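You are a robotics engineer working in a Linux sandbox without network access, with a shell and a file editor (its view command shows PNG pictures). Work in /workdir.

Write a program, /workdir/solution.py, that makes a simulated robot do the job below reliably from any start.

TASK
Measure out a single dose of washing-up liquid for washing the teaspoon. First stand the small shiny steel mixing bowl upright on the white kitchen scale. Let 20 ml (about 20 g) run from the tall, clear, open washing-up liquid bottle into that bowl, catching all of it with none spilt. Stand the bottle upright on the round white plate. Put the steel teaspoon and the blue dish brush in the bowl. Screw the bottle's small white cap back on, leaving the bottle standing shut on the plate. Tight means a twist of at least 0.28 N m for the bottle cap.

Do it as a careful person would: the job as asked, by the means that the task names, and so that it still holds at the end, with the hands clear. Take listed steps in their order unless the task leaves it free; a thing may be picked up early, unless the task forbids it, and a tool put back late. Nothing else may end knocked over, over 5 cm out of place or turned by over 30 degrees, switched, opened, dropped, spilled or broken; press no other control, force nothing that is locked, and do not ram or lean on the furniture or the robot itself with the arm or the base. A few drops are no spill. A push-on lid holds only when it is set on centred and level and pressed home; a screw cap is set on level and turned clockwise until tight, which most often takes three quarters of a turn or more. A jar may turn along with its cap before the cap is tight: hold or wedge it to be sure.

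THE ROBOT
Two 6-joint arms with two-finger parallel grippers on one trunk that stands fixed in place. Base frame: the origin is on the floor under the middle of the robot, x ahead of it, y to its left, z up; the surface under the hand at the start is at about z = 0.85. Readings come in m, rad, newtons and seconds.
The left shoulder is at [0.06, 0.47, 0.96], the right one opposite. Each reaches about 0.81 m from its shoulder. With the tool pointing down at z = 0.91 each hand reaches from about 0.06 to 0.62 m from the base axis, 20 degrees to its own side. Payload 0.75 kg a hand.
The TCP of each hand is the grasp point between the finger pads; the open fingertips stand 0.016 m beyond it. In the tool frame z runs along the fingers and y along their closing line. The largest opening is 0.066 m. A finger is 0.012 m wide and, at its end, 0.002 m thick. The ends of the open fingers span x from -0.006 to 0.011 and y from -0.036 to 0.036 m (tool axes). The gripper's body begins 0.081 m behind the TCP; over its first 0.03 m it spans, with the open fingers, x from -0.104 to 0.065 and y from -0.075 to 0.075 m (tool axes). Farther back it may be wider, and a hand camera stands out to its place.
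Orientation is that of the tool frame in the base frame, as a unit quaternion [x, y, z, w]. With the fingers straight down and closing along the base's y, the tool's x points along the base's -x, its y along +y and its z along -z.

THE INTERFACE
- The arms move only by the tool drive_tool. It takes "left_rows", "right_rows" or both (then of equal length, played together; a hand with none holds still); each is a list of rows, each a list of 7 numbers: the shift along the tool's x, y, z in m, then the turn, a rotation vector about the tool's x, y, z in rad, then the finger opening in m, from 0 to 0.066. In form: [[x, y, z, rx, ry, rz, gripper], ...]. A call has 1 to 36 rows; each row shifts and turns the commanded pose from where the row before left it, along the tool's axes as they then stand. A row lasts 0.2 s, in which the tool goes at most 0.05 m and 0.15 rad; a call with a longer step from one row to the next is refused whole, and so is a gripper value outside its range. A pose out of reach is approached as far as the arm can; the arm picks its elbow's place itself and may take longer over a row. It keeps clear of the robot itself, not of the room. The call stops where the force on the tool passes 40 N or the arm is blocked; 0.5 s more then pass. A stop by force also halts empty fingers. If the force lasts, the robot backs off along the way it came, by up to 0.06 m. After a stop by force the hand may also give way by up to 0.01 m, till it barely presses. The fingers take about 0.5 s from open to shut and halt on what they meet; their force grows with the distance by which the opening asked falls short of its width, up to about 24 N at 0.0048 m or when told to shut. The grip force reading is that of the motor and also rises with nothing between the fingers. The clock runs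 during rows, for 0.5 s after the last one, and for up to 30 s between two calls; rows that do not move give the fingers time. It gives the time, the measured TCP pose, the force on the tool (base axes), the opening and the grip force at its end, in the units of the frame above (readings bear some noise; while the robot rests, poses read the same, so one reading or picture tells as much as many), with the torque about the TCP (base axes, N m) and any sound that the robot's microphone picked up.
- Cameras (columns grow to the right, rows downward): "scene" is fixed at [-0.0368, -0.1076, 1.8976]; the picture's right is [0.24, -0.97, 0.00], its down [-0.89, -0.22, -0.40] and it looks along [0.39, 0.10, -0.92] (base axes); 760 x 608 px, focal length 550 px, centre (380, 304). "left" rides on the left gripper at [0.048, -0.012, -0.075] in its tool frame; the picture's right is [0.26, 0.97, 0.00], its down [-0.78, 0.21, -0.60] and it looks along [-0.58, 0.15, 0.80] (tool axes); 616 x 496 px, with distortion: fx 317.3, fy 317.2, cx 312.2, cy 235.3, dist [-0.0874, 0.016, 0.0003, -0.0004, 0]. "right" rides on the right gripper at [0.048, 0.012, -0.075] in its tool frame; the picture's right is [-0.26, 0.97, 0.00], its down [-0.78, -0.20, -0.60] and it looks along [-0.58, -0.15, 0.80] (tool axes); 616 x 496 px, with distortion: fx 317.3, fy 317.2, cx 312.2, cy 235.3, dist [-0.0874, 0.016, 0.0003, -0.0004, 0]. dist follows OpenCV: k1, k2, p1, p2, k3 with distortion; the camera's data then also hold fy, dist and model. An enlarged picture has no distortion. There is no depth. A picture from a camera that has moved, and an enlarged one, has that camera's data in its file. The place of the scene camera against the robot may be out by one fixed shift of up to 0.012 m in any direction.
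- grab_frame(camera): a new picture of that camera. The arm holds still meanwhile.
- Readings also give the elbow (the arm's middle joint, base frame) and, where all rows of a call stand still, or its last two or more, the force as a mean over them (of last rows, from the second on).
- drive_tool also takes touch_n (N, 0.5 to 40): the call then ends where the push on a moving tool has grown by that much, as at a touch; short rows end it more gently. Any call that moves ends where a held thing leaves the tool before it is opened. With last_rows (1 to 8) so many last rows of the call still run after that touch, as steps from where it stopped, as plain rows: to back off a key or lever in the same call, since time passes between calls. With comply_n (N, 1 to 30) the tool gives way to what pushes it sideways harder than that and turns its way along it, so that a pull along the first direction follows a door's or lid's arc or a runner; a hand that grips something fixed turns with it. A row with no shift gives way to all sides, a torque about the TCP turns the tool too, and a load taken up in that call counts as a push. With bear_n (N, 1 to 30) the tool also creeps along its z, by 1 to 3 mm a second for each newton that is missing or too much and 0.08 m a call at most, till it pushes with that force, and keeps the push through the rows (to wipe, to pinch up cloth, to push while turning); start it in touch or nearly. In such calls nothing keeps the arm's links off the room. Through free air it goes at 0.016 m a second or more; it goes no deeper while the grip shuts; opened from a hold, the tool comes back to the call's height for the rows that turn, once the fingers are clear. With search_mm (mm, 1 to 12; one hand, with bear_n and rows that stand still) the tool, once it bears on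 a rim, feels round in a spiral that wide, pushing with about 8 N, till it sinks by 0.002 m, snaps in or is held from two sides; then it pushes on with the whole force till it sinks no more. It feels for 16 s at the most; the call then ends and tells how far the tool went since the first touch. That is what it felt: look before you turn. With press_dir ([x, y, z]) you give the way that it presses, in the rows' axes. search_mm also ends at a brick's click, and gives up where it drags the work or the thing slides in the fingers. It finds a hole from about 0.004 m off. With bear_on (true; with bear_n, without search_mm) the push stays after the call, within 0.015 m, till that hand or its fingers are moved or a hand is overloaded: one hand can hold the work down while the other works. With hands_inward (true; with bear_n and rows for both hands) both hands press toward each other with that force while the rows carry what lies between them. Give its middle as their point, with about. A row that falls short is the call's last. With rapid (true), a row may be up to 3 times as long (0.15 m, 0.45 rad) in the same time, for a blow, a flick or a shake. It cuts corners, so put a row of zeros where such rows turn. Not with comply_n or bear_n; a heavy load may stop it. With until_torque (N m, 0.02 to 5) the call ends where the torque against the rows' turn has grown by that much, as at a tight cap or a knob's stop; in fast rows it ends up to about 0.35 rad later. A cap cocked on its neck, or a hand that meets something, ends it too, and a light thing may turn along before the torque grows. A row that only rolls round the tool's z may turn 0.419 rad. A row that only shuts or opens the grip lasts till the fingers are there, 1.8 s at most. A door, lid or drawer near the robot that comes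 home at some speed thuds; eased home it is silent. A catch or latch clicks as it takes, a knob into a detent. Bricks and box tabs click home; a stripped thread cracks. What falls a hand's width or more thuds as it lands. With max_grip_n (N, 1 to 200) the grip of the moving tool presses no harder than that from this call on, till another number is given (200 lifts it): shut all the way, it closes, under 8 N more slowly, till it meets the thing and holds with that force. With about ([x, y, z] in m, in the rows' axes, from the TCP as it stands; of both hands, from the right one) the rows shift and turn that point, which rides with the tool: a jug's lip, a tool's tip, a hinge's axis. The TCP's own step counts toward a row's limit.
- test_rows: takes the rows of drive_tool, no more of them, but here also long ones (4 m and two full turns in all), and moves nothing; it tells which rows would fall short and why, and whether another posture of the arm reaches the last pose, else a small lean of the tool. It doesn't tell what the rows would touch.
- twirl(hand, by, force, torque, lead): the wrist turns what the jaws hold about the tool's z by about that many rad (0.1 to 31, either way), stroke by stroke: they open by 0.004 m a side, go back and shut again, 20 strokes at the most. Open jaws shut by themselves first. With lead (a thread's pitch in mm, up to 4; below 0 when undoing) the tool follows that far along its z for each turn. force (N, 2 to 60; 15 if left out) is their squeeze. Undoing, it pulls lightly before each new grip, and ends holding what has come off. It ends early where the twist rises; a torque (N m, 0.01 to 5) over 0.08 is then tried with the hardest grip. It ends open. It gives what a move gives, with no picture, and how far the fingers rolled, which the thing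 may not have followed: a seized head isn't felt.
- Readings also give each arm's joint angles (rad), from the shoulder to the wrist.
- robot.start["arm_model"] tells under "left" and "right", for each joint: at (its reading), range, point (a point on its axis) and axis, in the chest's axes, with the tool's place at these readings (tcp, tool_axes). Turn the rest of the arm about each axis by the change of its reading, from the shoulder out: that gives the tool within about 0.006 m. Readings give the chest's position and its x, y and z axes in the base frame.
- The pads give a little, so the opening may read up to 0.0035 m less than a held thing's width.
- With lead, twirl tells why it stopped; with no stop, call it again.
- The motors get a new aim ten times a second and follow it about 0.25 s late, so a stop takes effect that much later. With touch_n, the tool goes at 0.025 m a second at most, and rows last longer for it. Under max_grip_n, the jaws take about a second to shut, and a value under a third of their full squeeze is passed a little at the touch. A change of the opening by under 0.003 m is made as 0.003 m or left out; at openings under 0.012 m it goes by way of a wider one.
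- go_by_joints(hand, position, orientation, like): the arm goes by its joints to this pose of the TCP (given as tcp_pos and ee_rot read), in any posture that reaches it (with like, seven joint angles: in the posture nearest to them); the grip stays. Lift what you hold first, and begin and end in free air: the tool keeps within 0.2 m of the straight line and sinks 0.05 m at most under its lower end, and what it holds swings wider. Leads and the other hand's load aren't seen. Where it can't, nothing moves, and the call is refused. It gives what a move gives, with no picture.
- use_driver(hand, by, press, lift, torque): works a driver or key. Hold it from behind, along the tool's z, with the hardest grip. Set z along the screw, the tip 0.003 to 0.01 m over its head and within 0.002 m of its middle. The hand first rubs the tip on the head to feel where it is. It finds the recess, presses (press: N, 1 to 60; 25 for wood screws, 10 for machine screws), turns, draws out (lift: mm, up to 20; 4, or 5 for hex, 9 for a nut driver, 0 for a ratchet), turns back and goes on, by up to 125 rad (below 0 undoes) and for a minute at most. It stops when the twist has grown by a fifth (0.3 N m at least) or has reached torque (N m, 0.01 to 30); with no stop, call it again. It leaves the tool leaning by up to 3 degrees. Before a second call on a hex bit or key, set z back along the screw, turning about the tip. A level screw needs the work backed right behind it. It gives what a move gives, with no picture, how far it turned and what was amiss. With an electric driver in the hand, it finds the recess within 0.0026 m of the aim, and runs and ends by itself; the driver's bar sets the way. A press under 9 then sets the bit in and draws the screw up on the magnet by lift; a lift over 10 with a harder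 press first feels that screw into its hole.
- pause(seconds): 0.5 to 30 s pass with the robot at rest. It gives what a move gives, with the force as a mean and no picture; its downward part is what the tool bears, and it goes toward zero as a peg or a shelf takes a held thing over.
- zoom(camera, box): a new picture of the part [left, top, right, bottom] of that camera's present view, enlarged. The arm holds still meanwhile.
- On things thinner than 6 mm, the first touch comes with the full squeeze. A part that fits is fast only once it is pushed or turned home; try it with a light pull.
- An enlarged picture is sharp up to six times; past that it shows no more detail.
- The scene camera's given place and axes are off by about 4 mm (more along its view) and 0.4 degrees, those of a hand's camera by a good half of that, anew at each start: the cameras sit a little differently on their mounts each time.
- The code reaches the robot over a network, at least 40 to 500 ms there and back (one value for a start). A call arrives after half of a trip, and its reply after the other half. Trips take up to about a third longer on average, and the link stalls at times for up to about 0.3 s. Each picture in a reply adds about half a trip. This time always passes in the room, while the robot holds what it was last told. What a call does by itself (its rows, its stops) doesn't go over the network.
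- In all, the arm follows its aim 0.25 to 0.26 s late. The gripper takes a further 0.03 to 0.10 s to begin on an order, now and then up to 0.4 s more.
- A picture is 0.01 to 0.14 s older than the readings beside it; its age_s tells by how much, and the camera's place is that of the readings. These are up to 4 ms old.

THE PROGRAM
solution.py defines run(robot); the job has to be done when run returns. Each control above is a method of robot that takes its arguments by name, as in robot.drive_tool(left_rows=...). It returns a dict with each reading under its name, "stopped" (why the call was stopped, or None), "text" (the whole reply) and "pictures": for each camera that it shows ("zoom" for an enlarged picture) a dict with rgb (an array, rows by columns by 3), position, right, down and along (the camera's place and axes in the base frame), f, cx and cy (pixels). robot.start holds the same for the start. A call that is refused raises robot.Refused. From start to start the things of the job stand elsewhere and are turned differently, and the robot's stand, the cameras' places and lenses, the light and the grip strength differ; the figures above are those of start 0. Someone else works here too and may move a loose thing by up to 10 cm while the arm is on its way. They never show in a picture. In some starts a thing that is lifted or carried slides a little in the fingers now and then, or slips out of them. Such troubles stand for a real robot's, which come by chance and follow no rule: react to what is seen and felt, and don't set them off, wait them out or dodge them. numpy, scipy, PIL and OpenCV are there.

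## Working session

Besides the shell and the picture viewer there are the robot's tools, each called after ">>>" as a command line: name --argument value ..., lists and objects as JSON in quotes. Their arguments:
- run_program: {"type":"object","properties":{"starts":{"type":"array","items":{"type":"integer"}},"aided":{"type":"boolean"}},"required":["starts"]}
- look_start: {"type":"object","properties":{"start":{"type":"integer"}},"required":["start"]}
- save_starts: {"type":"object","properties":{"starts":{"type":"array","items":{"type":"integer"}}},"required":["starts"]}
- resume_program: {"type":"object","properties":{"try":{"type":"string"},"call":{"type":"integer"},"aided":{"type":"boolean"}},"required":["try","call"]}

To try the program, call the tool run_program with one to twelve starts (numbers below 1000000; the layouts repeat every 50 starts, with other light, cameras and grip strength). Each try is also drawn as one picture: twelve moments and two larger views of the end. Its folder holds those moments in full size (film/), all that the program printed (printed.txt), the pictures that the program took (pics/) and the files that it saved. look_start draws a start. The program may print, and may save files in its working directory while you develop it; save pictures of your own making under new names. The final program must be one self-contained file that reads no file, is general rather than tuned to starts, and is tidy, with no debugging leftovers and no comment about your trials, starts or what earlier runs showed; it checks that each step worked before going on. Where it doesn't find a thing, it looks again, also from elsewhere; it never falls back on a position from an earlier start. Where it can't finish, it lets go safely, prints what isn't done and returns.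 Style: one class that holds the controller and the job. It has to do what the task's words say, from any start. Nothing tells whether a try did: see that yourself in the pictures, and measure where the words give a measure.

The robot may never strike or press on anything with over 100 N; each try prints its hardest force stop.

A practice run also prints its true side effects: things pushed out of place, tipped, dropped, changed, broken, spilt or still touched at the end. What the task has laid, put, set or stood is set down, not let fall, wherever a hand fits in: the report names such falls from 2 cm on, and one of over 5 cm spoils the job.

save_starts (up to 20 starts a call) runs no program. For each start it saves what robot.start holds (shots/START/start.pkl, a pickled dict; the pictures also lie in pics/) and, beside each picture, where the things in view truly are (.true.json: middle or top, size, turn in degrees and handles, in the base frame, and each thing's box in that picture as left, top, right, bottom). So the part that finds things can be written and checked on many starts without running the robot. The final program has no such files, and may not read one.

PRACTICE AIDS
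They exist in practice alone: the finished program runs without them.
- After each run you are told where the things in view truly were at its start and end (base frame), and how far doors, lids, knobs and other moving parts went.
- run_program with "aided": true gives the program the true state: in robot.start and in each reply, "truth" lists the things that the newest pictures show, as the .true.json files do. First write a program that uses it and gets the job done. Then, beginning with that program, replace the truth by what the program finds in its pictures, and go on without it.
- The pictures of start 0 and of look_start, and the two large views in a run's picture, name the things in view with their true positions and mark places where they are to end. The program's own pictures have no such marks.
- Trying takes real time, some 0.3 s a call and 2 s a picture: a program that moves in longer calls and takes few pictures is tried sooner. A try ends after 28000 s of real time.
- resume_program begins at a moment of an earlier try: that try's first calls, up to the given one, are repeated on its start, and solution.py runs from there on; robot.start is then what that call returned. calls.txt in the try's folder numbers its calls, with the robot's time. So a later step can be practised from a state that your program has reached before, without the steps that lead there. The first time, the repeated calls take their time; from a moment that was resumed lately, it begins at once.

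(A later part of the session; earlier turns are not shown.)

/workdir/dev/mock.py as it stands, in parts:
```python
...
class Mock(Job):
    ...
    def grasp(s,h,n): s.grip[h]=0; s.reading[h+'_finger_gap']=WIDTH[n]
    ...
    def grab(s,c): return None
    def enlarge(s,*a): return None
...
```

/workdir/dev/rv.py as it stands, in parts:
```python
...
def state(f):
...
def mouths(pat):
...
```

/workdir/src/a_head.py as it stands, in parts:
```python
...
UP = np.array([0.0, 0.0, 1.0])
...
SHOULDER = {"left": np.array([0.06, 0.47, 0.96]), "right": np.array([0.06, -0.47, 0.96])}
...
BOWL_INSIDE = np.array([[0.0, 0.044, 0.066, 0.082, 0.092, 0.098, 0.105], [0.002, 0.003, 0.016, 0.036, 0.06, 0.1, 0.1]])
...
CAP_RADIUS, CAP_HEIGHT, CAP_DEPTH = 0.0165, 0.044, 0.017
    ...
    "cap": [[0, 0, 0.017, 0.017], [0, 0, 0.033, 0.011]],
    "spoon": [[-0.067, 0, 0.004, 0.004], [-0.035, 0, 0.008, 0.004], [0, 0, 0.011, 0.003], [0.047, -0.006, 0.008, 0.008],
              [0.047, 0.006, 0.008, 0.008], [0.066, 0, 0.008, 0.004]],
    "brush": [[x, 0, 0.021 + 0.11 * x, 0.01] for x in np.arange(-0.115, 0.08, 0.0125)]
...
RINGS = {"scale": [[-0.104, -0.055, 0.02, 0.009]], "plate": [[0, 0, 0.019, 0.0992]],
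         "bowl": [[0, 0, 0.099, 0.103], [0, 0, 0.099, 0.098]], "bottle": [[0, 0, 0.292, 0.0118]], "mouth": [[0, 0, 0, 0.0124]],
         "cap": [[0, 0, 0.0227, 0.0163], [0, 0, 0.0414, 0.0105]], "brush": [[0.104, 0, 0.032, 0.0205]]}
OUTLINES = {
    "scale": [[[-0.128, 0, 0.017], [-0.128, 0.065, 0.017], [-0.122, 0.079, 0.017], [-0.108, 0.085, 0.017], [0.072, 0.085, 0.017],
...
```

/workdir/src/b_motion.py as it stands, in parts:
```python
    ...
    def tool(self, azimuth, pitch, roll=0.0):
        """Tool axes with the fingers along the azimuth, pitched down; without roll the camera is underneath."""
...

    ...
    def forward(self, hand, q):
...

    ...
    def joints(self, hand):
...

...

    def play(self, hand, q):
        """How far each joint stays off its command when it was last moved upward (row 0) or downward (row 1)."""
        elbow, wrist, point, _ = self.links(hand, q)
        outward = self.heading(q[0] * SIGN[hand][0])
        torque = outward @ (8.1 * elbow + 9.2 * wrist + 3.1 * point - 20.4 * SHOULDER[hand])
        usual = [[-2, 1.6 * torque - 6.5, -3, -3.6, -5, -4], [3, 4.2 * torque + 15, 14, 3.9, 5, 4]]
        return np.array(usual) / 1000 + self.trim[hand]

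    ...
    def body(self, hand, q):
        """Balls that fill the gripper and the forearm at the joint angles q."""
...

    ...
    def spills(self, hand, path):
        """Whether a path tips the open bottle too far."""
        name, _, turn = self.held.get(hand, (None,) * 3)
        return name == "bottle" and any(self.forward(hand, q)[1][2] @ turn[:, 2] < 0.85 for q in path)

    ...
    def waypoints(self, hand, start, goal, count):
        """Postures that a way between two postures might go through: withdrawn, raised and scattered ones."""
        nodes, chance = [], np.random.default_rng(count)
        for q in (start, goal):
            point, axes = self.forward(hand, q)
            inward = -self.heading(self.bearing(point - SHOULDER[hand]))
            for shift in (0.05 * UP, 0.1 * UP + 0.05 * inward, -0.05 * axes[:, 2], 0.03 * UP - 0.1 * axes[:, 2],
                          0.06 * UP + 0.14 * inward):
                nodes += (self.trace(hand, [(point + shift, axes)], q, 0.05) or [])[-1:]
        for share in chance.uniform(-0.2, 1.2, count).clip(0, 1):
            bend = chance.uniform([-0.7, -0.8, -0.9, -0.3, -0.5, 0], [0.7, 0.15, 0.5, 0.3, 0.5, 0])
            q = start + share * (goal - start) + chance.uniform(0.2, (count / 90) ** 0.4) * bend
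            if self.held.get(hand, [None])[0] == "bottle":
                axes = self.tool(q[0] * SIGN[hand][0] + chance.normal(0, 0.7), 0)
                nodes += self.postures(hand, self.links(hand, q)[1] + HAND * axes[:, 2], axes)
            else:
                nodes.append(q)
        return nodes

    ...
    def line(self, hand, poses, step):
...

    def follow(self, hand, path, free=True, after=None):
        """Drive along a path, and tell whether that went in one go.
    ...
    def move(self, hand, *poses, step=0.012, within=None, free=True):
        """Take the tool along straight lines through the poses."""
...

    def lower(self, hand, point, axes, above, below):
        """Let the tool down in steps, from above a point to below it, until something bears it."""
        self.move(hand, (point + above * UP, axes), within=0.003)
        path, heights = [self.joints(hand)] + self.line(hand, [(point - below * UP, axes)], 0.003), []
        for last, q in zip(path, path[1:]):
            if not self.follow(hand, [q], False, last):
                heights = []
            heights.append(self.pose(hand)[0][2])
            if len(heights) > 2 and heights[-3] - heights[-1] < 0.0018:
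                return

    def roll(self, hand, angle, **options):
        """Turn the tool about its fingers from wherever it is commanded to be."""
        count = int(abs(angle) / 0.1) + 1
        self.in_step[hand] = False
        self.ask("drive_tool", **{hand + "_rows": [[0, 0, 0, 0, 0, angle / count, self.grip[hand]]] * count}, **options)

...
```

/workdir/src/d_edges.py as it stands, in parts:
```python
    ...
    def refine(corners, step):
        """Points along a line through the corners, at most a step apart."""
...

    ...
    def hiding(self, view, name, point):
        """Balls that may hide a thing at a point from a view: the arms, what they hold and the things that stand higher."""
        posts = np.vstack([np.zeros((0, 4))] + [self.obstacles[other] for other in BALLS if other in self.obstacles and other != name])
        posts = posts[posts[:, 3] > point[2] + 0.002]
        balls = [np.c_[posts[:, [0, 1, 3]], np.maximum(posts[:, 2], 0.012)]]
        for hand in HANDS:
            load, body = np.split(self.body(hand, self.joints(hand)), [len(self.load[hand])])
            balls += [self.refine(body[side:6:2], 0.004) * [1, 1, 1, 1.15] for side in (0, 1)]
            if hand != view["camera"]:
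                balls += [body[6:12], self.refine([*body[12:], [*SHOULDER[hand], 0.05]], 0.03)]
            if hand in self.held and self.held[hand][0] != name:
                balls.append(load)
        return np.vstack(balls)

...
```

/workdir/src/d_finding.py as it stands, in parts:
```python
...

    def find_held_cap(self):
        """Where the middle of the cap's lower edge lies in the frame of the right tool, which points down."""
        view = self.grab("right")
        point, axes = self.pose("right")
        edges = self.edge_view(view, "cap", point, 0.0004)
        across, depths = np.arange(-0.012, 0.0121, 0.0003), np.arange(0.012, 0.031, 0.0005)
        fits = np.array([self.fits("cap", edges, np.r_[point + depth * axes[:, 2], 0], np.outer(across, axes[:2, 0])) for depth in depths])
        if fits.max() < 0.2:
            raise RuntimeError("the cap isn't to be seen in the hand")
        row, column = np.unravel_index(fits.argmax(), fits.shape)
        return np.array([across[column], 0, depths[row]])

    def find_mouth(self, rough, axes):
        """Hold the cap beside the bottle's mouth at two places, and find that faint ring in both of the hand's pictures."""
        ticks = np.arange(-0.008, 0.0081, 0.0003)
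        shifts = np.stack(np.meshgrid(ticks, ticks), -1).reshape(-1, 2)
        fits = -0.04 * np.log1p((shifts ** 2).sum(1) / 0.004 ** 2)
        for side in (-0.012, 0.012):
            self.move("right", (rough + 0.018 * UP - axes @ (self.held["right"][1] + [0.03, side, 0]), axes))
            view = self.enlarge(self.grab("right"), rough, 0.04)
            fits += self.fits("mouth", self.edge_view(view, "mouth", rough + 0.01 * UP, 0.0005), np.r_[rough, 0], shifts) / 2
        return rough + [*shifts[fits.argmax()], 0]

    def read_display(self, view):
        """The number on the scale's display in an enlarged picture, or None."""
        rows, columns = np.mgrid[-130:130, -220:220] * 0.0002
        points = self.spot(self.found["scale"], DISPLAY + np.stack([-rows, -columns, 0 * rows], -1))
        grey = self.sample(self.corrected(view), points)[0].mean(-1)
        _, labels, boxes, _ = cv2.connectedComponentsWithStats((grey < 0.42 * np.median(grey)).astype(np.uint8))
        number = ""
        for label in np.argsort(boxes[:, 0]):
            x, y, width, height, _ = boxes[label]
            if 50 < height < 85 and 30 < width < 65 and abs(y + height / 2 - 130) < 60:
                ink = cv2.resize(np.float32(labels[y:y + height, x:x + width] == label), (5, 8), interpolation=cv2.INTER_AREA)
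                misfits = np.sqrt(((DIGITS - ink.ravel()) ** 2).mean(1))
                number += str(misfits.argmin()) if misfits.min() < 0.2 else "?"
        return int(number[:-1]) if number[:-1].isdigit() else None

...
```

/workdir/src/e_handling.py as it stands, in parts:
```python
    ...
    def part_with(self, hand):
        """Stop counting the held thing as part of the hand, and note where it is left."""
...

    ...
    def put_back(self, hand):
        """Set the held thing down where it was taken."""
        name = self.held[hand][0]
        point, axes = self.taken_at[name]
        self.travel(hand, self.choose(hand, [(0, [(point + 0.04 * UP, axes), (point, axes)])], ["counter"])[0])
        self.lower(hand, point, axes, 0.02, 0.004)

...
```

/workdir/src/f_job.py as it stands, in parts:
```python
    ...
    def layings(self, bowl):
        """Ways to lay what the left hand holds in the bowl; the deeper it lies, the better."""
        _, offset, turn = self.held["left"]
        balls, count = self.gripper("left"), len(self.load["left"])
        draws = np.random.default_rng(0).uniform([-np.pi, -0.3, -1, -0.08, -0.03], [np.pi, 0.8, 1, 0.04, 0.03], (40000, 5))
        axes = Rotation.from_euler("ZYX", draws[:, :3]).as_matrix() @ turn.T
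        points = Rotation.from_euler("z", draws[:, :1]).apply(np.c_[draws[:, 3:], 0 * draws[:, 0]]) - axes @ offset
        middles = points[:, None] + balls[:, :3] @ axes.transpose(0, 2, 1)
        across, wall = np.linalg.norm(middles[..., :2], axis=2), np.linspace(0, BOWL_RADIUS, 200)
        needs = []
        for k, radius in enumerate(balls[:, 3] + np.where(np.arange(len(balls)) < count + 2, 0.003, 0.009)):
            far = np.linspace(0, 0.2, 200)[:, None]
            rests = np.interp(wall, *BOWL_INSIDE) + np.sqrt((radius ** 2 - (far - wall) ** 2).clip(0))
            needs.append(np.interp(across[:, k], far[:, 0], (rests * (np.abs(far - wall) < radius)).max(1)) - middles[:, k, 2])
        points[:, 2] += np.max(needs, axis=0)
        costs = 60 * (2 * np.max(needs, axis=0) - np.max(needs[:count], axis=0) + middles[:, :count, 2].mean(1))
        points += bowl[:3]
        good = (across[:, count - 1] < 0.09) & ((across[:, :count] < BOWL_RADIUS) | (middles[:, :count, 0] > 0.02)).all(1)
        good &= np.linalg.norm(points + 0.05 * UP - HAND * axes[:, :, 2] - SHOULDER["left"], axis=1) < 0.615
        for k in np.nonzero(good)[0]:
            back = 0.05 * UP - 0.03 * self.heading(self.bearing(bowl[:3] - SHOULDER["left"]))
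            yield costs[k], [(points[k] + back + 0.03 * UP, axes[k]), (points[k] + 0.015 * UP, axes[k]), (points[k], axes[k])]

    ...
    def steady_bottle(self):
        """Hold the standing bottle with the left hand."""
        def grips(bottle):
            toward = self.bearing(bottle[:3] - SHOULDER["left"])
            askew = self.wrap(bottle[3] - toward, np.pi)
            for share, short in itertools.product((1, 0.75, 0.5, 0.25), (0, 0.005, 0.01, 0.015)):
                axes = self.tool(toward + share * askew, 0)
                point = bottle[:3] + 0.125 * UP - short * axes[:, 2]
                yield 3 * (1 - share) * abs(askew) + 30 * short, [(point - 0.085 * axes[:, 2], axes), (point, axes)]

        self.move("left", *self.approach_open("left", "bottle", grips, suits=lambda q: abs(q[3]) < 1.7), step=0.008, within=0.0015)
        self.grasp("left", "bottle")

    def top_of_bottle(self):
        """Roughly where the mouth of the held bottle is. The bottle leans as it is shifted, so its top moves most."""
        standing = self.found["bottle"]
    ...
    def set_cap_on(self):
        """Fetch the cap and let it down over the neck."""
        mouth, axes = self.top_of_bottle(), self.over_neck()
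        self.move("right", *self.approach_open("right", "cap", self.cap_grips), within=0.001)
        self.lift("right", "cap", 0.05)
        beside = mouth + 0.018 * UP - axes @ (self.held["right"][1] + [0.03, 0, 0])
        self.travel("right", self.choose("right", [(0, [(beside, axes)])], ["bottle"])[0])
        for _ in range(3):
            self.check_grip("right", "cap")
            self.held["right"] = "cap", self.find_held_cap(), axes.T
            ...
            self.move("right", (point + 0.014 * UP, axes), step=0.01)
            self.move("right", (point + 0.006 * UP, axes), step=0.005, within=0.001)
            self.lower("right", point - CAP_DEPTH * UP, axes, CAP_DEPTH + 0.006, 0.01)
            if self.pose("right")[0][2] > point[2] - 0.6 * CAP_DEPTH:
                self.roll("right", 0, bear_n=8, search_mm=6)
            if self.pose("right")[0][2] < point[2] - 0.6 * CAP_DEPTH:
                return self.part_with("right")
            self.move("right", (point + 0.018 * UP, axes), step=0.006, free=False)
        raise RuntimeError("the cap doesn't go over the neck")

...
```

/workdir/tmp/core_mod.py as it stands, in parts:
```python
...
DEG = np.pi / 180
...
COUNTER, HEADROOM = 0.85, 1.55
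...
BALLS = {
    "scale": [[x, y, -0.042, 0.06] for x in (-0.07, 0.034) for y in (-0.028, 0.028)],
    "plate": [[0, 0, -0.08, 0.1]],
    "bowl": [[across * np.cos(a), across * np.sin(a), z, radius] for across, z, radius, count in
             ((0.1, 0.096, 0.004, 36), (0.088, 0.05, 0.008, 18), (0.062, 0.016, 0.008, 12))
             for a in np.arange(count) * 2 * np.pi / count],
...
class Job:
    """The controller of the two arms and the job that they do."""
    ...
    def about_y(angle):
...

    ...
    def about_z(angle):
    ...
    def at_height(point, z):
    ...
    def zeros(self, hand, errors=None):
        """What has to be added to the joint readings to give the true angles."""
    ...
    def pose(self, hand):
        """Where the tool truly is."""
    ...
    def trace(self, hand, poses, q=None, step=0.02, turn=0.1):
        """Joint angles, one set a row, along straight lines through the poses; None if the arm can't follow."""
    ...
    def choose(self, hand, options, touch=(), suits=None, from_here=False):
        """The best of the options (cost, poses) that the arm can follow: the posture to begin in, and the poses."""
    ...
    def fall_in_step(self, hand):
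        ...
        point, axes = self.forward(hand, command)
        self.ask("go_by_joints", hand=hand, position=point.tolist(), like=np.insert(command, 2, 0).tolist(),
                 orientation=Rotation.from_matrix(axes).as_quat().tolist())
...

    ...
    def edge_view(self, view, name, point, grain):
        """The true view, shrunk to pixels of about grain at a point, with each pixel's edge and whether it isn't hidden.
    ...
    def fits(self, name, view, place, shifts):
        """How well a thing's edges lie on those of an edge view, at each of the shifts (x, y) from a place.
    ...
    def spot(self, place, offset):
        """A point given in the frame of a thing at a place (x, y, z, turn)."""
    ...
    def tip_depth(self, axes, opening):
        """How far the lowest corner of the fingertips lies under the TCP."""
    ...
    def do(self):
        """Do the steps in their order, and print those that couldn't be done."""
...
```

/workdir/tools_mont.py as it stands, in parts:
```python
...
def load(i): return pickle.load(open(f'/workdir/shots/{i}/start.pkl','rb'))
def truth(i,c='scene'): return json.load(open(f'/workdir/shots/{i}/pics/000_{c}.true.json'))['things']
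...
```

View /workdir/tmp/m.png

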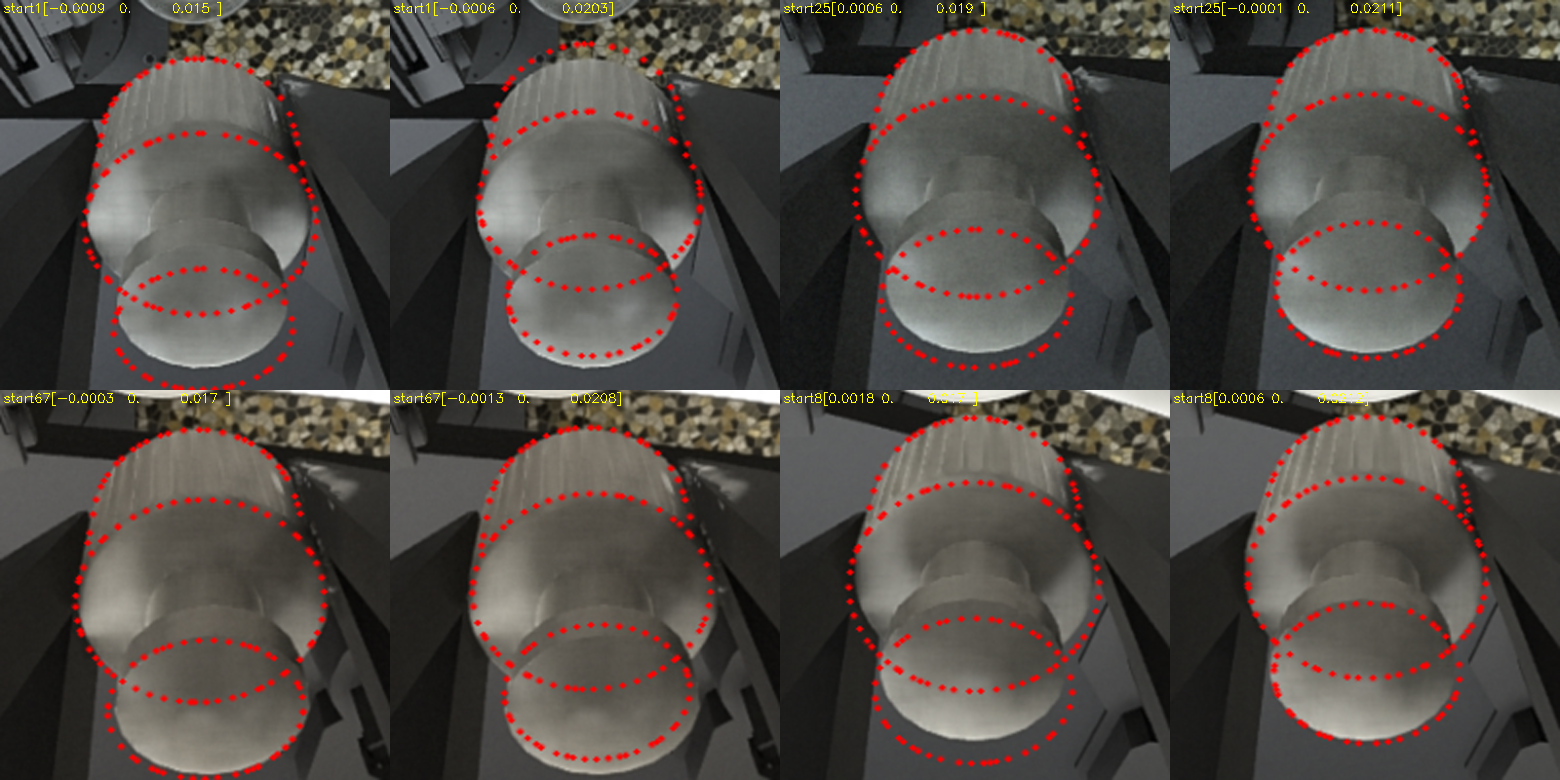

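```bash
cd /workdir; cat > tmp/t10.py <<'E'
from dev.rv import *
import core_mod
M=list(mouths('021*'))
seat={'1':1.1522,'67':1.153,'13':1.1553,'19':1.157,'32':1.1532,'8':1.1544,'0':1.1537,'25':1.155,'18':1.1548}
def est(m,mask,tilts,grain=0.0004,prior=0):
    s,v=state(m['capfile']); p,R=s.pose('right')
    if not mask: s.hiding=lambda *a: np.zeros((0,4))
    elif 'hiding' in s.__dict__: del s.hiding
    ev=s.edge_view(v,'cap',p,grain); best=(-9,)
    across=np.arange(-0.012,0.0121,0.0003); depths=np.arange(0.012,0.031,0.0005)
    for t in tilts:
        A=R@s.about_y(t*DEG)@np.diag([1,-1,-1.])
        for d in depths:
            o=p+d*R[:,2]
            e=dict(ev,position=(ev['position']-o)@A,axes=A.T@ev['axes'])
            f=s.fits('cap',e,np.zeros(4),np.c_[across,0*across])-prior*np.log1p(((d-m['planned'][2])/0.002)**2+(t/3)**2)
            if f.max()>best[0]: best=(f.max(),across[f.argmax()],d,t)
    return best
for lab,a in (('mask',(1,[0])),('nomask',(0,[0])),('nomask tilt',(0,range(-16,17,2))),('nomask tilt prior',(0,range(-16,17,2),0.0004,0.02))):
    print(lab)
    for m in M:
        f,x,d,t=est(m,*a); n=m['name'][9:]
        print(' %s: %.2f x%.1f d%+.1f t%d |'%(n,f,x*1e3,(d-(seat[n]-1.1327 if n in seat else m['planned'][2]))*1e3,t),end='')
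    print()
print([(m['name'][9:],m['planned'][0]) for m in M])
E
./py tmp/t10.py
```

```text
mask
 0: 0.35 x-1.8 d-0.5 t0 | 1: 0.25 x-0.9 d-5.0 t0 | 13: 0.44 x2.4 d-3.1 t0 | 18: 0.40 x-0.9 d-1.1 t0 | 18: 0.25 x-2.1 d-1.6 t0 | 19: 0.44 x1.8 d-4.8 t0 | 25: 0.37 x-0.9 d+2.2 t0 | 28: 0.44 x0.3 d-1.1 t0 | 32: 0.39 x-1.5 d+2.5 t0 | 67: 0.35 x-0.3 d-3.3 t0 | 8: 0.37 x1.5 d-3.7 t0 |
nomask
 0: 0.48 x-1.5 d-1.0 t0 | 1: 0.47 x-1.8 d-0.5 t0 | 13: 0.49 x2.1 d-0.6 t0 | 18: 0.49 x-0.3 d-1.1 t0 | 18: 0.27 x-6.9 d-4.1 t0 | 19: 0.54 x1.2 d-1.8 t0 | 25: 0.51 x-0.3 d-0.3 t0 | 28: 0.55 x-0.6 d+1.9 t0 | 32: 0.53 x-0.6 d+0.5 t0 | 67: 0.40 x-0.9 d-2.3 t0 | 8: 0.54 x1.2 d-0.7 t0 |
nomask tilt
 0: 0.48 x-1.5 d-1.0 t0 | 1: 0.47 x-1.8 d-0.5 t0 | 13: 0.49 x2.1 d-0.6 t0 | 18: 0.53 x-1.2 d-1.1 t-2 | 18: 0.38 x-2.4 d-2.1 t-12 | 19: 0.54 x1.2 d-1.8 t0 | 25: 0.51 x-0.3 d-0.3 t0 | 28: 0.55 x-0.6 d+1.9 t0 | 32: 0.53 x-0.6 d+0.5 t0 | 67: 0.43 x-0.9 d-1.8 t2 | 8: 0.54 x1.2 d-0.7 t0 |
nomask tilt prior
 0: 0.48 x-1.5 d-1.0 t0 | 1: 0.47 x-1.8 d-0.5 t0 | 13: 0.48 x2.1 d-0.6 t0 | 18: 0.52 x-1.2 d-1.1 t-2 | 18: 0.33 x-2.4 d-2.1 t-12 | 19: 0.54 x1.2 d-1.3 t0 | 25: 0.50 x-0.3 d-0.3 t0 | 28: 0.54 x-0.6 d+1.9 t0 | 32: 0.53 x-0.6 d+0.5 t0 | 67: 0.41 x-0.9 d-1.8 t2 | 8: 0.54 x1.2 d-0.7 t0 |
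[('0', np.float64(-0.0009)), ('1', np.float64(-0.0006)), ('13', np.float64(0.0021)), ('18', np.float64(0.0005)), ('18', np.float64(-0.0009)), ('19', np.float64(0.0014)), ('25', np.float64(-0.0001)), ('28', np.float64(0.0005)), ('32', np.float64(-0.0004)), ('67', np.float64(-0.0013)), ('8', np.float64(0.0006))]
```

```bash
cd /workdir; cp -r src tmp/src_021; cat > tmp/ed.py <<'E'
import sys
def sub(f,a,b,n=1):
    p='/workdir/src/'+f; t=open(p).read()
    assert t.count(a)>=1,('missing',f,a)
    assert n==0 or t.count(a)==n,('count',t.count(a),f,a)
    open(p,'w').write(t.replace(a,b))
def cut(f,start,end,new):
    """replace from the line that begins with start up to (not including) end"""
    p='/workdir/src/'+f; t=open(p).read()
    assert t.count(start)==1,('count',t.count(start),f,start)
    i=t.index(start); j=t.index(end,i+1) if end else len(t)
    open(p,'w').write(t[:i]+new+t[j:])
E
cat > tmp/e1.py <<'E'
from tmp.ed import *
sub('a_head.py','''"bottle": [[0, 0, 0.292, 0.0118]], "mouth": [[0, 0, 0, 0.0124]],
         "cap": [[0, 0, 0.0227, 0.0163], [0, 0, 0.0414, 0.0105]], "brush": [[0.104, 0, 0.032, 0.0205]]}''',
'''"bottle": [[0, 0, 0.292, 0.0118]],
         "mouth": [[0, 0, 0, 0.0124], [0, 0, -0.019, 0.0124]], "cap": [[0, 0, 0.0227, 0.0163], [0, 0, 0.0414, 0.0105]],
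         "brush": [[0.104, 0, 0.032, 0.0205]]}''')
sub('d_edges.py','''            load, body = np.split(self.body(hand, self.joints(hand)), [len(self.load[hand])])
            balls += [self.refine(body[side:6:2], 0.004) * [1, 1, 1, 1.15] for side in (0, 1)]
            if hand != view["camera"]:
                balls += [body[6:12], self.refine([*body[12:], [*SHOULDER[hand], 0.05]], 0.03)]
            if hand in self.held and self.held[hand][0] != name:
                balls.append(load)
''','''            load, body = np.split(self.body(hand, self.joints(hand)), [len(self.load[hand])])
            if self.holds(hand) != name:
                balls += [load] + [self.refine(body[side:6:2], 0.004) * [1, 1, 1, 1.15] for side in (0, 1)]
            if hand != view["camera"]:
                balls += [body[6:12], self.refine([*body[12:], [*SHOULDER[hand], 0.05]], 0.03)]
''')
sub('b_motion.py','''    def play(self, hand, q):''','''    def holds(self, hand):
        return self.held[hand][0] if hand in self.held else None

    def play(self, hand, q):''')
sub('b_motion.py','''        name, _, turn = self.held.get(hand, (None,) * 3)
        return name == "bottle" and any(self.forward(hand, q)[1][2] @ turn[:, 2] < 0.85 for q in path)''',
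'''        return self.holds(hand) == "bottle" and any(self.forward(hand, q)[1][2] @ self.held[hand][2][:, 2] < 0.85 for q in path)''')
sub('b_motion.py','''if self.held.get(hand, [None])[0] == "bottle":''','''if self.holds(hand) == "bottle":''')
sub('e_handling.py','''        name = self.held[hand][0]
        point, axes = self.taken_at[name]''','''        point, axes = self.taken_at[self.holds(hand)]''')
cut('b_motion.py','    def lower(self','    def roll(','''    def lower(self, hand, point, axes, above, below, within=0.003):
        """Let the tool down in steps, from above a point to below it, until something bears it. Tells whether something does."""
        self.move(hand, (point + above * UP, axes), within=within)
        path, heights = [self.joints(hand)] + self.line(hand, [(point - below * UP, axes)], 0.003), []
        for last, q in zip(path, path[1:]):
            if not self.follow(hand, [q], False, last):
                heights = []
            heights.append(self.pose(hand)[0][2])
            if len(heights) > 2 and heights[-3] - heights[-1] < 0.0018:
                return True
        return False

''')
cut('d_finding.py','    def find_held_cap','    def read_display','''    def find_held_cap(self):
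        """Where the middle of the cap's lower edge lies in the frame of the right tool. The cap may have slid or swung."""
        view = self.grab("right")
        point, axes = self.pose("right")
        edges = self.edge_view(view, "cap", point, 0.0004)
        across, best = np.arange(-0.012, 0.0121, 0.0003), (0.3, None)
        for depth, swing in itertools.product(np.arange(0.012, 0.034, 0.0005), np.arange(-16, 17, 2) * DEG):
            turn = axes @ self.about_y(swing) * [1, -1, -1]
            from_cap = dict(edges, position=(edges["position"] - point - depth * axes[:, 2]) @ turn, axes=turn.T @ edges["axes"])
            fits = self.fits("cap", from_cap, np.zeros(4), np.c_[across, 0 * across])
            if fits.max() > best[0]:
                best = fits.max(), np.array([across[fits.argmax()], 0, depth])
        if best[1] is None:
            raise RuntimeError("the cap doesn't sit straight in the hand")
        return best[1]

    def find_mouth(self, rough, axes):
        """Hold the cap beside the bottle's mouth at two places, and find the neck's faint rings in both of the hand's pictures."""
        ticks = np.arange(-0.012, 0.0121, 0.0003)
        shifts, fits = np.stack(np.meshgrid(ticks, ticks), -1).reshape(-1, 2), 0
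        for side in (-0.012, 0.012):
            self.move("right", (rough + 0.018 * UP - axes @ (self.held["right"][1] + [0.03, side, 0]), axes))
            view = self.enlarge(self.grab("right"), rough, 0.04)
            fits += self.fits("mouth", self.edge_view(view, "mouth", rough + 0.01 * UP, 0.0004), np.r_[rough, 0], shifts) / 2
        if fits.max() < 0.25:
            raise RuntimeError("the bottle's mouth isn't to be seen")
        return rough + [*shifts[fits.argmax()], 0]

''')
sub('f_job.py','''        self.grasp("left", "bottle")

''','''        self.grasp("left", "bottle")
        self.move("left", (point - 0.004 * UP, axes), free=False)

''')
sub('f_job.py','''        """Hold the standing bottle with the left hand."""''','''        """Hold the standing bottle with the left hand, and bear on it a little, or the arm would creep up with it."""''')
sub('f_job.py','''        self.grasp("left", "bottle")
''','''        self.grasp("left", "bottle")
        point, axes = self.pose("left")
''')
sub('f_job.py','''            self.move("right", (point + 0.006 * UP, axes), step=0.005, within=0.001)
            self.lower("right", point - CAP_DEPTH * UP, axes, CAP_DEPTH + 0.006, 0.01)
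            if self.pose("right")[0][2] > point[2] - 0.6 * CAP_DEPTH:
                self.roll("right", 0, bear_n=8, search_mm=6)
            if self.pose("right")[0][2] < point[2] - 0.6 * CAP_DEPTH:
                return self.part_with("right")
''','''            borne = self.lower("right", point, axes, 0.006, CAP_DEPTH + 0.013, within=0.001)
            if self.pose("right")[0][2] > point[2] - 0.6 * CAP_DEPTH:
                self.roll("right", 0, bear_n=8, search_mm=6)
            if borne and abs(point[2] - CAP_DEPTH - self.pose("right")[0][2]) < 0.4 * CAP_DEPTH:
                return self.part_with("right")
''')
E
./py tmp/e1.py; cat py; cat tmp/sp2.py; cat dev/mock.py
```

```text
#!/bin/bash
cd /workdir; export OMP_NUM_THREADS=1 OPENBLAS_NUM_THREADS=1; PYTHONPATH=$PYTHONPATH:/workdir exec python3 "$@"
from dev.mock import *
import dev.mock as M, copy
M.ONLY[:]='stand_bowl prepare dose stand_bottle'.split()
def go(i):
    s=Mock(i); s.do(); out=[]
    thing=s.found['spoon']; balls=np.array(BALLS['spoon'])
    for along in (-0.012,-0.03,-0.045):
      for end in (0,np.pi):
        for slant in (-15,0,15,30,45):
            t=copy.copy(s); t.held={}; t.load=dict(s.load); t.grip=dict(s.grip); t.obstacles=dict(s.obstacles); del t.obstacles['spoon']
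            axes=s.tool(thing[3]+end,np.pi/2-slant*DEG*np.cos(end)); tips=s.spot(thing,[along,0,0.008])
            point=s.at_height(tips-0.008*axes[:,2]-0.002*axes[:,0],COUNTER+s.tip_depth(axes,0.024))
            t.held['left']='spoon',axes.T@(thing[:3]-point),axes.T@s.about_z(thing[3]); t.load['left']=np.c_[(s.spot(thing,balls[:,:3])-point)@axes,balls[:,3]]; t.grip['left']=0
            try:
                q,poses=Job.choose(t,'left',t.layings(s.found['bowl']),['bowl','scale','counter']); p,R=poses[-1]
                out.append(1e3*((p+t.load['left'][:,:3]@R.T)[:,2].mean()-.868))
            except RuntimeError: out.append(-1)
    return np.array(out).reshape(3,2,5)
from multiprocessing import Pool
L=[1,10,18,13,25,0]
with Pool(2) as p: R=p.map(go,L)
for i,r in zip(L,R):
    print(i)
    for k,a in enumerate((-0.012,-0.03,-0.045)): print('  ',a,r[k].round().astype(int).tolist())
"""kinematic mock: checks that the planning works on the saved layouts"""
from dev.off import *
import traceback
NAMES={'scale':'kitchen scale pan','plate':'side plate','bowl':'steel mixing bowl','bottle':'washing-up liquid bottle','cap':'bottle cap','spoon':'teaspoon','brush':'dish brush'}
WIDTH={'bowl':0.0104,'bottle':0.04,'cap':0.032,'spoon':0.005,'brush':0.016,'neck':0.012}
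class Mock(Job):
    def __init__(s,i,shake=0):
        super().__init__(NoRobot(load(i))); s.W={}; s.rep=[]; s.nrows=0; s.w=173; s.target=None; s.elbow={}; s.dead=False; s.stepname=''
        T={t['name']:t for t in truth(i)}
        for n,m in NAMES.items():
            if m in T: t=T[m]; s.W[n]=np.r_[(t.get('centre') or t['top'])[:2],COUNTER,0 if n in('scale','plate','bowl','cap') else t['yaw']*DEG]
        s.W['cap']=s.W['scale']+[0,-0.3,0,0]
        if shake:
            g=np.random.default_rng(i+100*shake); n=['bowl','bottle','cap','spoon','brush','plate'][g.integers(6)]
            for _ in range(200):
                p=s.W[n]+np.r_[g.uniform(.04,.1)*s.heading(g.uniform(0,6.3)),0]; b=np.array(BALLS[n]); c=s.spot(p,b[:,:3])
                ok=p[0]>s.W['scale'][0]+FRONT_EDGE+(.05 if n in('bowl','plate') else .02) and (c[:,0]+b[:,3]).max()<s.W['scale'][0]+.09
                for m in s.W:
                    if m!=n: o=np.array(BALLS[m]); d=s.spot(s.W[m],o[:,:3]); ok&=(np.linalg.norm(c[:,None,:2]-d[:,:2],axis=2)-b[:,3:]-o[:,3]).min()>0.01 and s.apart(p,s.W[m])>.05
                if ok: s.W[n]=p; s.rep.append('moved:'+n); break
    def ask(s,c,**k): return {'stopped':None}
    def fall_in_step(s,h): pass
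    def roll(s,h,a,**k): s.drive(h,[s.joints(h)+[0,0,0,0,0,a]])
    def drive(s,h,path,free=True,caution=1,after=None):
        q=path[-1]; s.nrows+=len(path)+4; s.reading[h+'_joint angles']=np.insert(q,2,0); s.reading[h+'_tcp_pos']=s.forward(h,q)[0]
        s.reading['right_ft_torque']=[0,0,0.08+np.clip(s.joints('right')[5]-1.4,0,.37)]
        e=min(p[2] for p in path); k=s.stepname
        s.elbow[k]=min(s.elbow.get(k,9),e)
    def settle(s,*a,**k): pass
    def fingers(s,h,o):
        s.grip[h]=o=min(o,OPEN); s.reading[h+'_finger_gap']=o
    def grasp(s,h,n): s.grip[h]=0; s.reading[h+'_finger_gap']=WIDTH[n]
    def lower(s,h,p,R,*a): s.move(h,(p,R))
    def approach(s,h,n,*a,**k): s.target=n; return super().approach(h,n,*a,**k)
    def grab(s,c): return None
    def enlarge(s,*a): return None
    def draw_map(s): pass
    def calibrate(s,h): pass
    def note(s,n,p): s.W[n]=p; return super().note(n,p)
    def search(s,n,v): return 1,s.W[n]
    def locate(s,n,v,near): return 1,s.W[n]
    def weigh(s,v,last=None): s.w+=5; return s.w
    def find_mouth(s,m,axes): return m
    def find_held_cap(s): return s.held['right'][1]
    def turn_bottle(s,y): s.rep.append('TURN'); super().turn_bottle(y)
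    def slide_plate(s,t): s.rep.append('SLIDE%.0f'%(100*s.apart(t,s.found['plate']))); super().slide_plate(t)
    def drag_plate(s,t): s.rep.append('DRAG%.0f'%(100*s.apart(t,s.found['plate']))); super().drag_plate(t)
    def travel(s,h,g,*a):
        t=time.time(); n=s.nrows; super().travel(h,g,*a)
        if time.time()-t>1.5 or s.nrows-n>90: s.rep.append('(route %s %.0fs %d rows)'%(traceback.extract_stack()[-2].name,time.time()-t,s.nrows-n))
    def choose(s,h,options,touch=(),*a,**k):
        options=list(options); t=time.time(); q,poses=super().choose(h,options,touch,*a,**k); path=s.trace(h,poses,q); room=s.clearance(h,path,touch)
        c=next(c for c,p in options if p is poses)-min(c for c,p in options); who=traceback.extract_stack()[-2].name; who=s.target if who=='approach' else who
        if who=='bowl' and 'left' in s.held:
            z=s.body(h,path[-1])[:len(s.load[h]),2]-.868; s.rep.append('%s+%.0fmm z%.0f r%.0f'%(s.held[h][0],c/60*1e3,1e3*z.mean(),room*1e3))
        elif room<0.0055 or c>0.9 or time.time()-t>4: s.rep.append('%s(c%.1f r%.0f %.0fs)'%(who,c,room*1e3,time.time()-t))
        return q,poses
    def attempt(s,step):
        s.stepname=step.__name__
        if s.dead or (ONLY and s.stepname not in ONLY+['survey']):
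            s.weight=200; return
        try: step()
        except Exception as e:
            s.dead=True; s.rep.append('FAIL in %s: %r @%s'%(step.__name__,e,'>'.join(f.name for f in traceback.extract_tb(e.__traceback__)[1:] if f.name not in('choose','<lambda>'))))
ONLY=os.environ.get('ONLY','').split()
def one(a):
    i,shake=a; s=Mock(i,shake); t=time.time(); s.do()
    return '%2d %3.0fs rows %4d '%(i,time.time()-t,s.nrows)+' '.join(s.rep)+' | '+' '.join('%s %.2f'%(k[:9],e) for k,e in s.elbow.items() if e<0.75)
if __name__=='__main__':
    from multiprocessing import Pool
    shake=int(os.environ.get('SHAKE',0)); L=list(map(int,sys.argv[1:])) or range(40)
    with Pool(2) as p:
        for r in p.imap(one,[(i,shake) for i in L]): print(r,flush=True)
```

```bash
cd /workdir; cat > tmp/e2.py <<'E'
from tmp.ed import *
sub('a_head.py','''    "spoon": [[-0.067, 0, 0.004, 0.004], [-0.035, 0, 0.008, 0.004], [0, 0, 0.011, 0.003], [0.047, -0.006, 0.008, 0.008],
              [0.047, 0.006, 0.008, 0.008], [0.066, 0, 0.008, 0.004]],''','''    "spoon": [[x, 0, 0.0105 + 0.1 * x, 0.004] for x in np.arange(-0.067, 0.03, 0.012)]
             + [[0.045, -0.006, 0.008, 0.008], [0.045, 0.006, 0.008, 0.008], [0.064, 0, 0.008, 0.005]],''')
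cut('f_job.py','''        across, wall = np.linalg.norm(middles''','''        points[:, 2] += np.max(needs''','''        across, wall = np.linalg.norm(middles[..., :2], axis=2), np.linspace(0, 0.15, 300)
        needs, gaps = [], np.abs(wall[:, None] - wall)
        for k, radius in enumerate(balls[:, 3] + np.where(np.arange(len(balls)) < count + 2, 0.006, 0.009)):
            rests = (np.interp(wall, *BOWL_INSIDE) + np.sqrt((radius ** 2 - gaps ** 2).clip(0))) * (gaps < radius)
            needs.append(np.interp(across[:, k], wall, rests.max(1)) - middles[:, k, 2])
''')
E
./py tmp/e2.py; sed -i 's/def lower(s,h,p,R,\*a): s.move(h,(p,R))/def lower(s,h,p,R,*a,**k): s.move(h,(p-(CAP_DEPTH*UP if k else 0),R)); return True/' dev/mock.py; sed -i 's/for along in (-0.012,-0.03,-0.045)/for along in (-0.02,-0.04,-0.055)/; s/enumerate((-0.012,-0.03,-0.045))/enumerate((-0.02,-0.04,-0.055))/' tmp/sp2.py; time ./py tmp/sp2.py; grep -h "TRUTH\|fall\|fell" runs/018*/printed.txt | head
```

```text
1
   -0.02 [[90, 74, 80, 72, 47], [67, 76, 71, 72, 69]]
   -0.04 [[83, 74, 67, 62, 50], [60, 63, 59, 62, 61]]
   -0.055 [[83, 72, 61, 55, 61], [60, 58, 58, 59, 61]]
10
   -0.02 [[71, 74, 63, 67, 47], [67, 76, 71, 67, 65]]
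   -0.04 [[71, 74, 61, 58, 47], [60, 59, 59, 58, 57]]
   -0.055 [[83, 74, 61, 58, 47], [57, 59, 56, 58, 61]]
18
   -0.02 [[71, 74, 63, 67, 47], [67, 76, 71, 67, 65]]
   -0.04 [[71, 74, 61, 58, 47], [60, 59, 59, 58, 57]]
   -0.055 [[83, 74, 61, 58, 47], [57, 59, 56, 58, 61]]
13
   -0.02 [[90, 74, 80, 72, 47], [67, 76, 71, 72, 69]]
   -0.04 [[83, 74, 67, 62, 50], [60, 63, 59, 62, 61]]
   -0.055 [[83, 72, 61, 55, 61], [60, 58, 58, 59, 61]]
25
   -0.02 [[71, 74, 63, 67, 47], [67, 76, 71, 67, 65]]
   -0.04 [[71, 74, 61, 58, 47], [60, 59, 59, 58, 57]]
   -0.055 [[83, 74, 61, 58, 47], [57, 59, 56, 58, 61]]
0
   -0.02 [[39, 35, 38, 40, 48], [36, 35, 38, 40, 48]]
   -0.04 [[38, 35, 38, 40, 47], [35, 34, 36, 43, 48]]
   -0.055 [[35, 35, 40, 43, 47], [35, 38, 42, 45, 51]]
real	1m9.993s
user	2m13.389s
sys	0m0.877s
```

```bash
cd /workdir; cat > tmp/sp3.py <<'E'
from dev.mock import *
import dev.mock as M, copy, inspect, core_mod, textwrap
M.ONLY[:]='stand_bowl prepare dose stand_bottle'.split()
src=textwrap.dedent(inspect.getsource(Job.layings))
def variant(*subs):
    t=src
    for a,b in subs: assert a in t,a; t=t.replace(a,b)
    g=dict(vars(core_mod)); exec(t,g); return g['layings']
V={'base':variant(),'many':variant(('40000','300000')),'m4':variant(('0.006, 0.009','0.004, 0.007'))}
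def go(a):
    i,lab=a
    s=Mock(i); s.do(); out=[]
    thing=s.found['spoon']; balls=np.array(BALLS['spoon']); along=-0.04
    for end,slant in [(0,k) for k in(20,30,40,50)]+[(np.pi,k) for k in(-20,0,20,40)]:
            t=copy.copy(s); t.held={}; t.load=dict(s.load); t.grip=dict(s.grip); t.obstacles=dict(s.obstacles); del t.obstacles['spoon']
            axes=s.tool(thing[3]+end,np.pi/2-slant*DEG*np.cos(end)); tips=s.spot(thing,[along,0,0.008])
            point=s.at_height(tips-0.008*axes[:,2]-0.002*axes[:,0],COUNTER+s.tip_depth(axes,0.024))
            t.held['left']='spoon',axes.T@(thing[:3]-point),axes.T@s.about_z(thing[3]); t.load['left']=np.c_[(s.spot(thing,balls[:,:3])-point)@axes,balls[:,3]]; t.grip['left']=0
            try:
                q,poses=Job.choose(t,'left',V[lab](t,s.found['bowl']),['bowl','scale','counter']); p,R=poses[-1]
                z=1e3*((p+t.load['left'][:,:3]@R.T)[:,2]-.868)
                out.append('%d(%d,%d)q%.2f'%(z.mean(),z[0],z[-1],Job.trace(t,'left',poses,q)[-1][2]))
            except RuntimeError: out.append('--')
    return '%d %s %s '%(i,lab,s.found['bowl'][:2])+' '.join(out)
from multiprocessing import Pool
with Pool(2) as p:
    for r in p.imap(go,[(i,l) for i in(1,10) for l in V]): print(r)
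E
time ./py tmp/sp3.py; cat > tmp/t7.py <<'E'
from dev.off import *
import collections
c=collections.Counter()
for i in range(40):
    T={t['name']:t for t in truth(i)}; c[tuple(T['kitchen scale pan']['top'][:2])]+=1
print(sorted(c.items()))
E
./py tmp/t7.py
```

```text
1 base [0.618 0.07 ] 66(107,22)q0.89 62(107,15)q0.91 60(105,13)q0.91 47(69,20)q0.80 57(97,13)q0.87 63(95,27)q0.86 59(100,15)q0.91 60(105,13)q0.90
1 many [0.618 0.07 ] 66(107,22)q0.89 60(103,14)q0.81 42(59,21)q0.62 47(69,20)q0.80 57(97,13)q0.85 68(95,36)q0.80 59(102,13)q0.91 60(105,13)q0.90
1 m4 [0.618 0.07 ] 63(105,19)q0.90 60(104,12)q0.91 47(63,27)q0.79 53(72,29)q0.87 55(95,11)q0.87 71(102,36)q0.88 57(98,13)q0.92 58(103,11)q0.91
10 base [0.568 0.02 ] 66(107,22)q0.95 57(98,13)q0.90 44(60,23)q0.77 47(69,20)q0.90 57(97,13)q0.93 58(100,13)q0.84 55(94,14)q0.83 56(94,15)q0.87
10 many [0.568 0.02 ] 56(89,20)q0.88 57(98,13)q0.90 47(62,27)q0.78 47(69,21)q0.86 49(81,13)q0.82 56(95,13)q0.82 59(103,13)q0.90 48(67,25)q0.84
10 m4 [0.568 0.02 ] 64(107,18)q0.91 55(96,11)q0.90 39(58,16)q0.71 45(67,18)q0.91 50(86,11)q0.83 54(93,11)q0.78 53(92,12)q0.84 54(92,13)q0.88
[((0.518, 0.02), 1), ((0.518, 0.07), 1), ((0.518, 0.12), 7), ((0.568, 0.02), 3), ((0.568, 0.07), 8), ((0.568, 0.12), 5), ((0.568, 0.17), 5), ((0.618, 0.07), 5), ((0.618, 0.12), 5)]
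real	1m7.852s
user	1m52.715s
sys	0m4.792s
```

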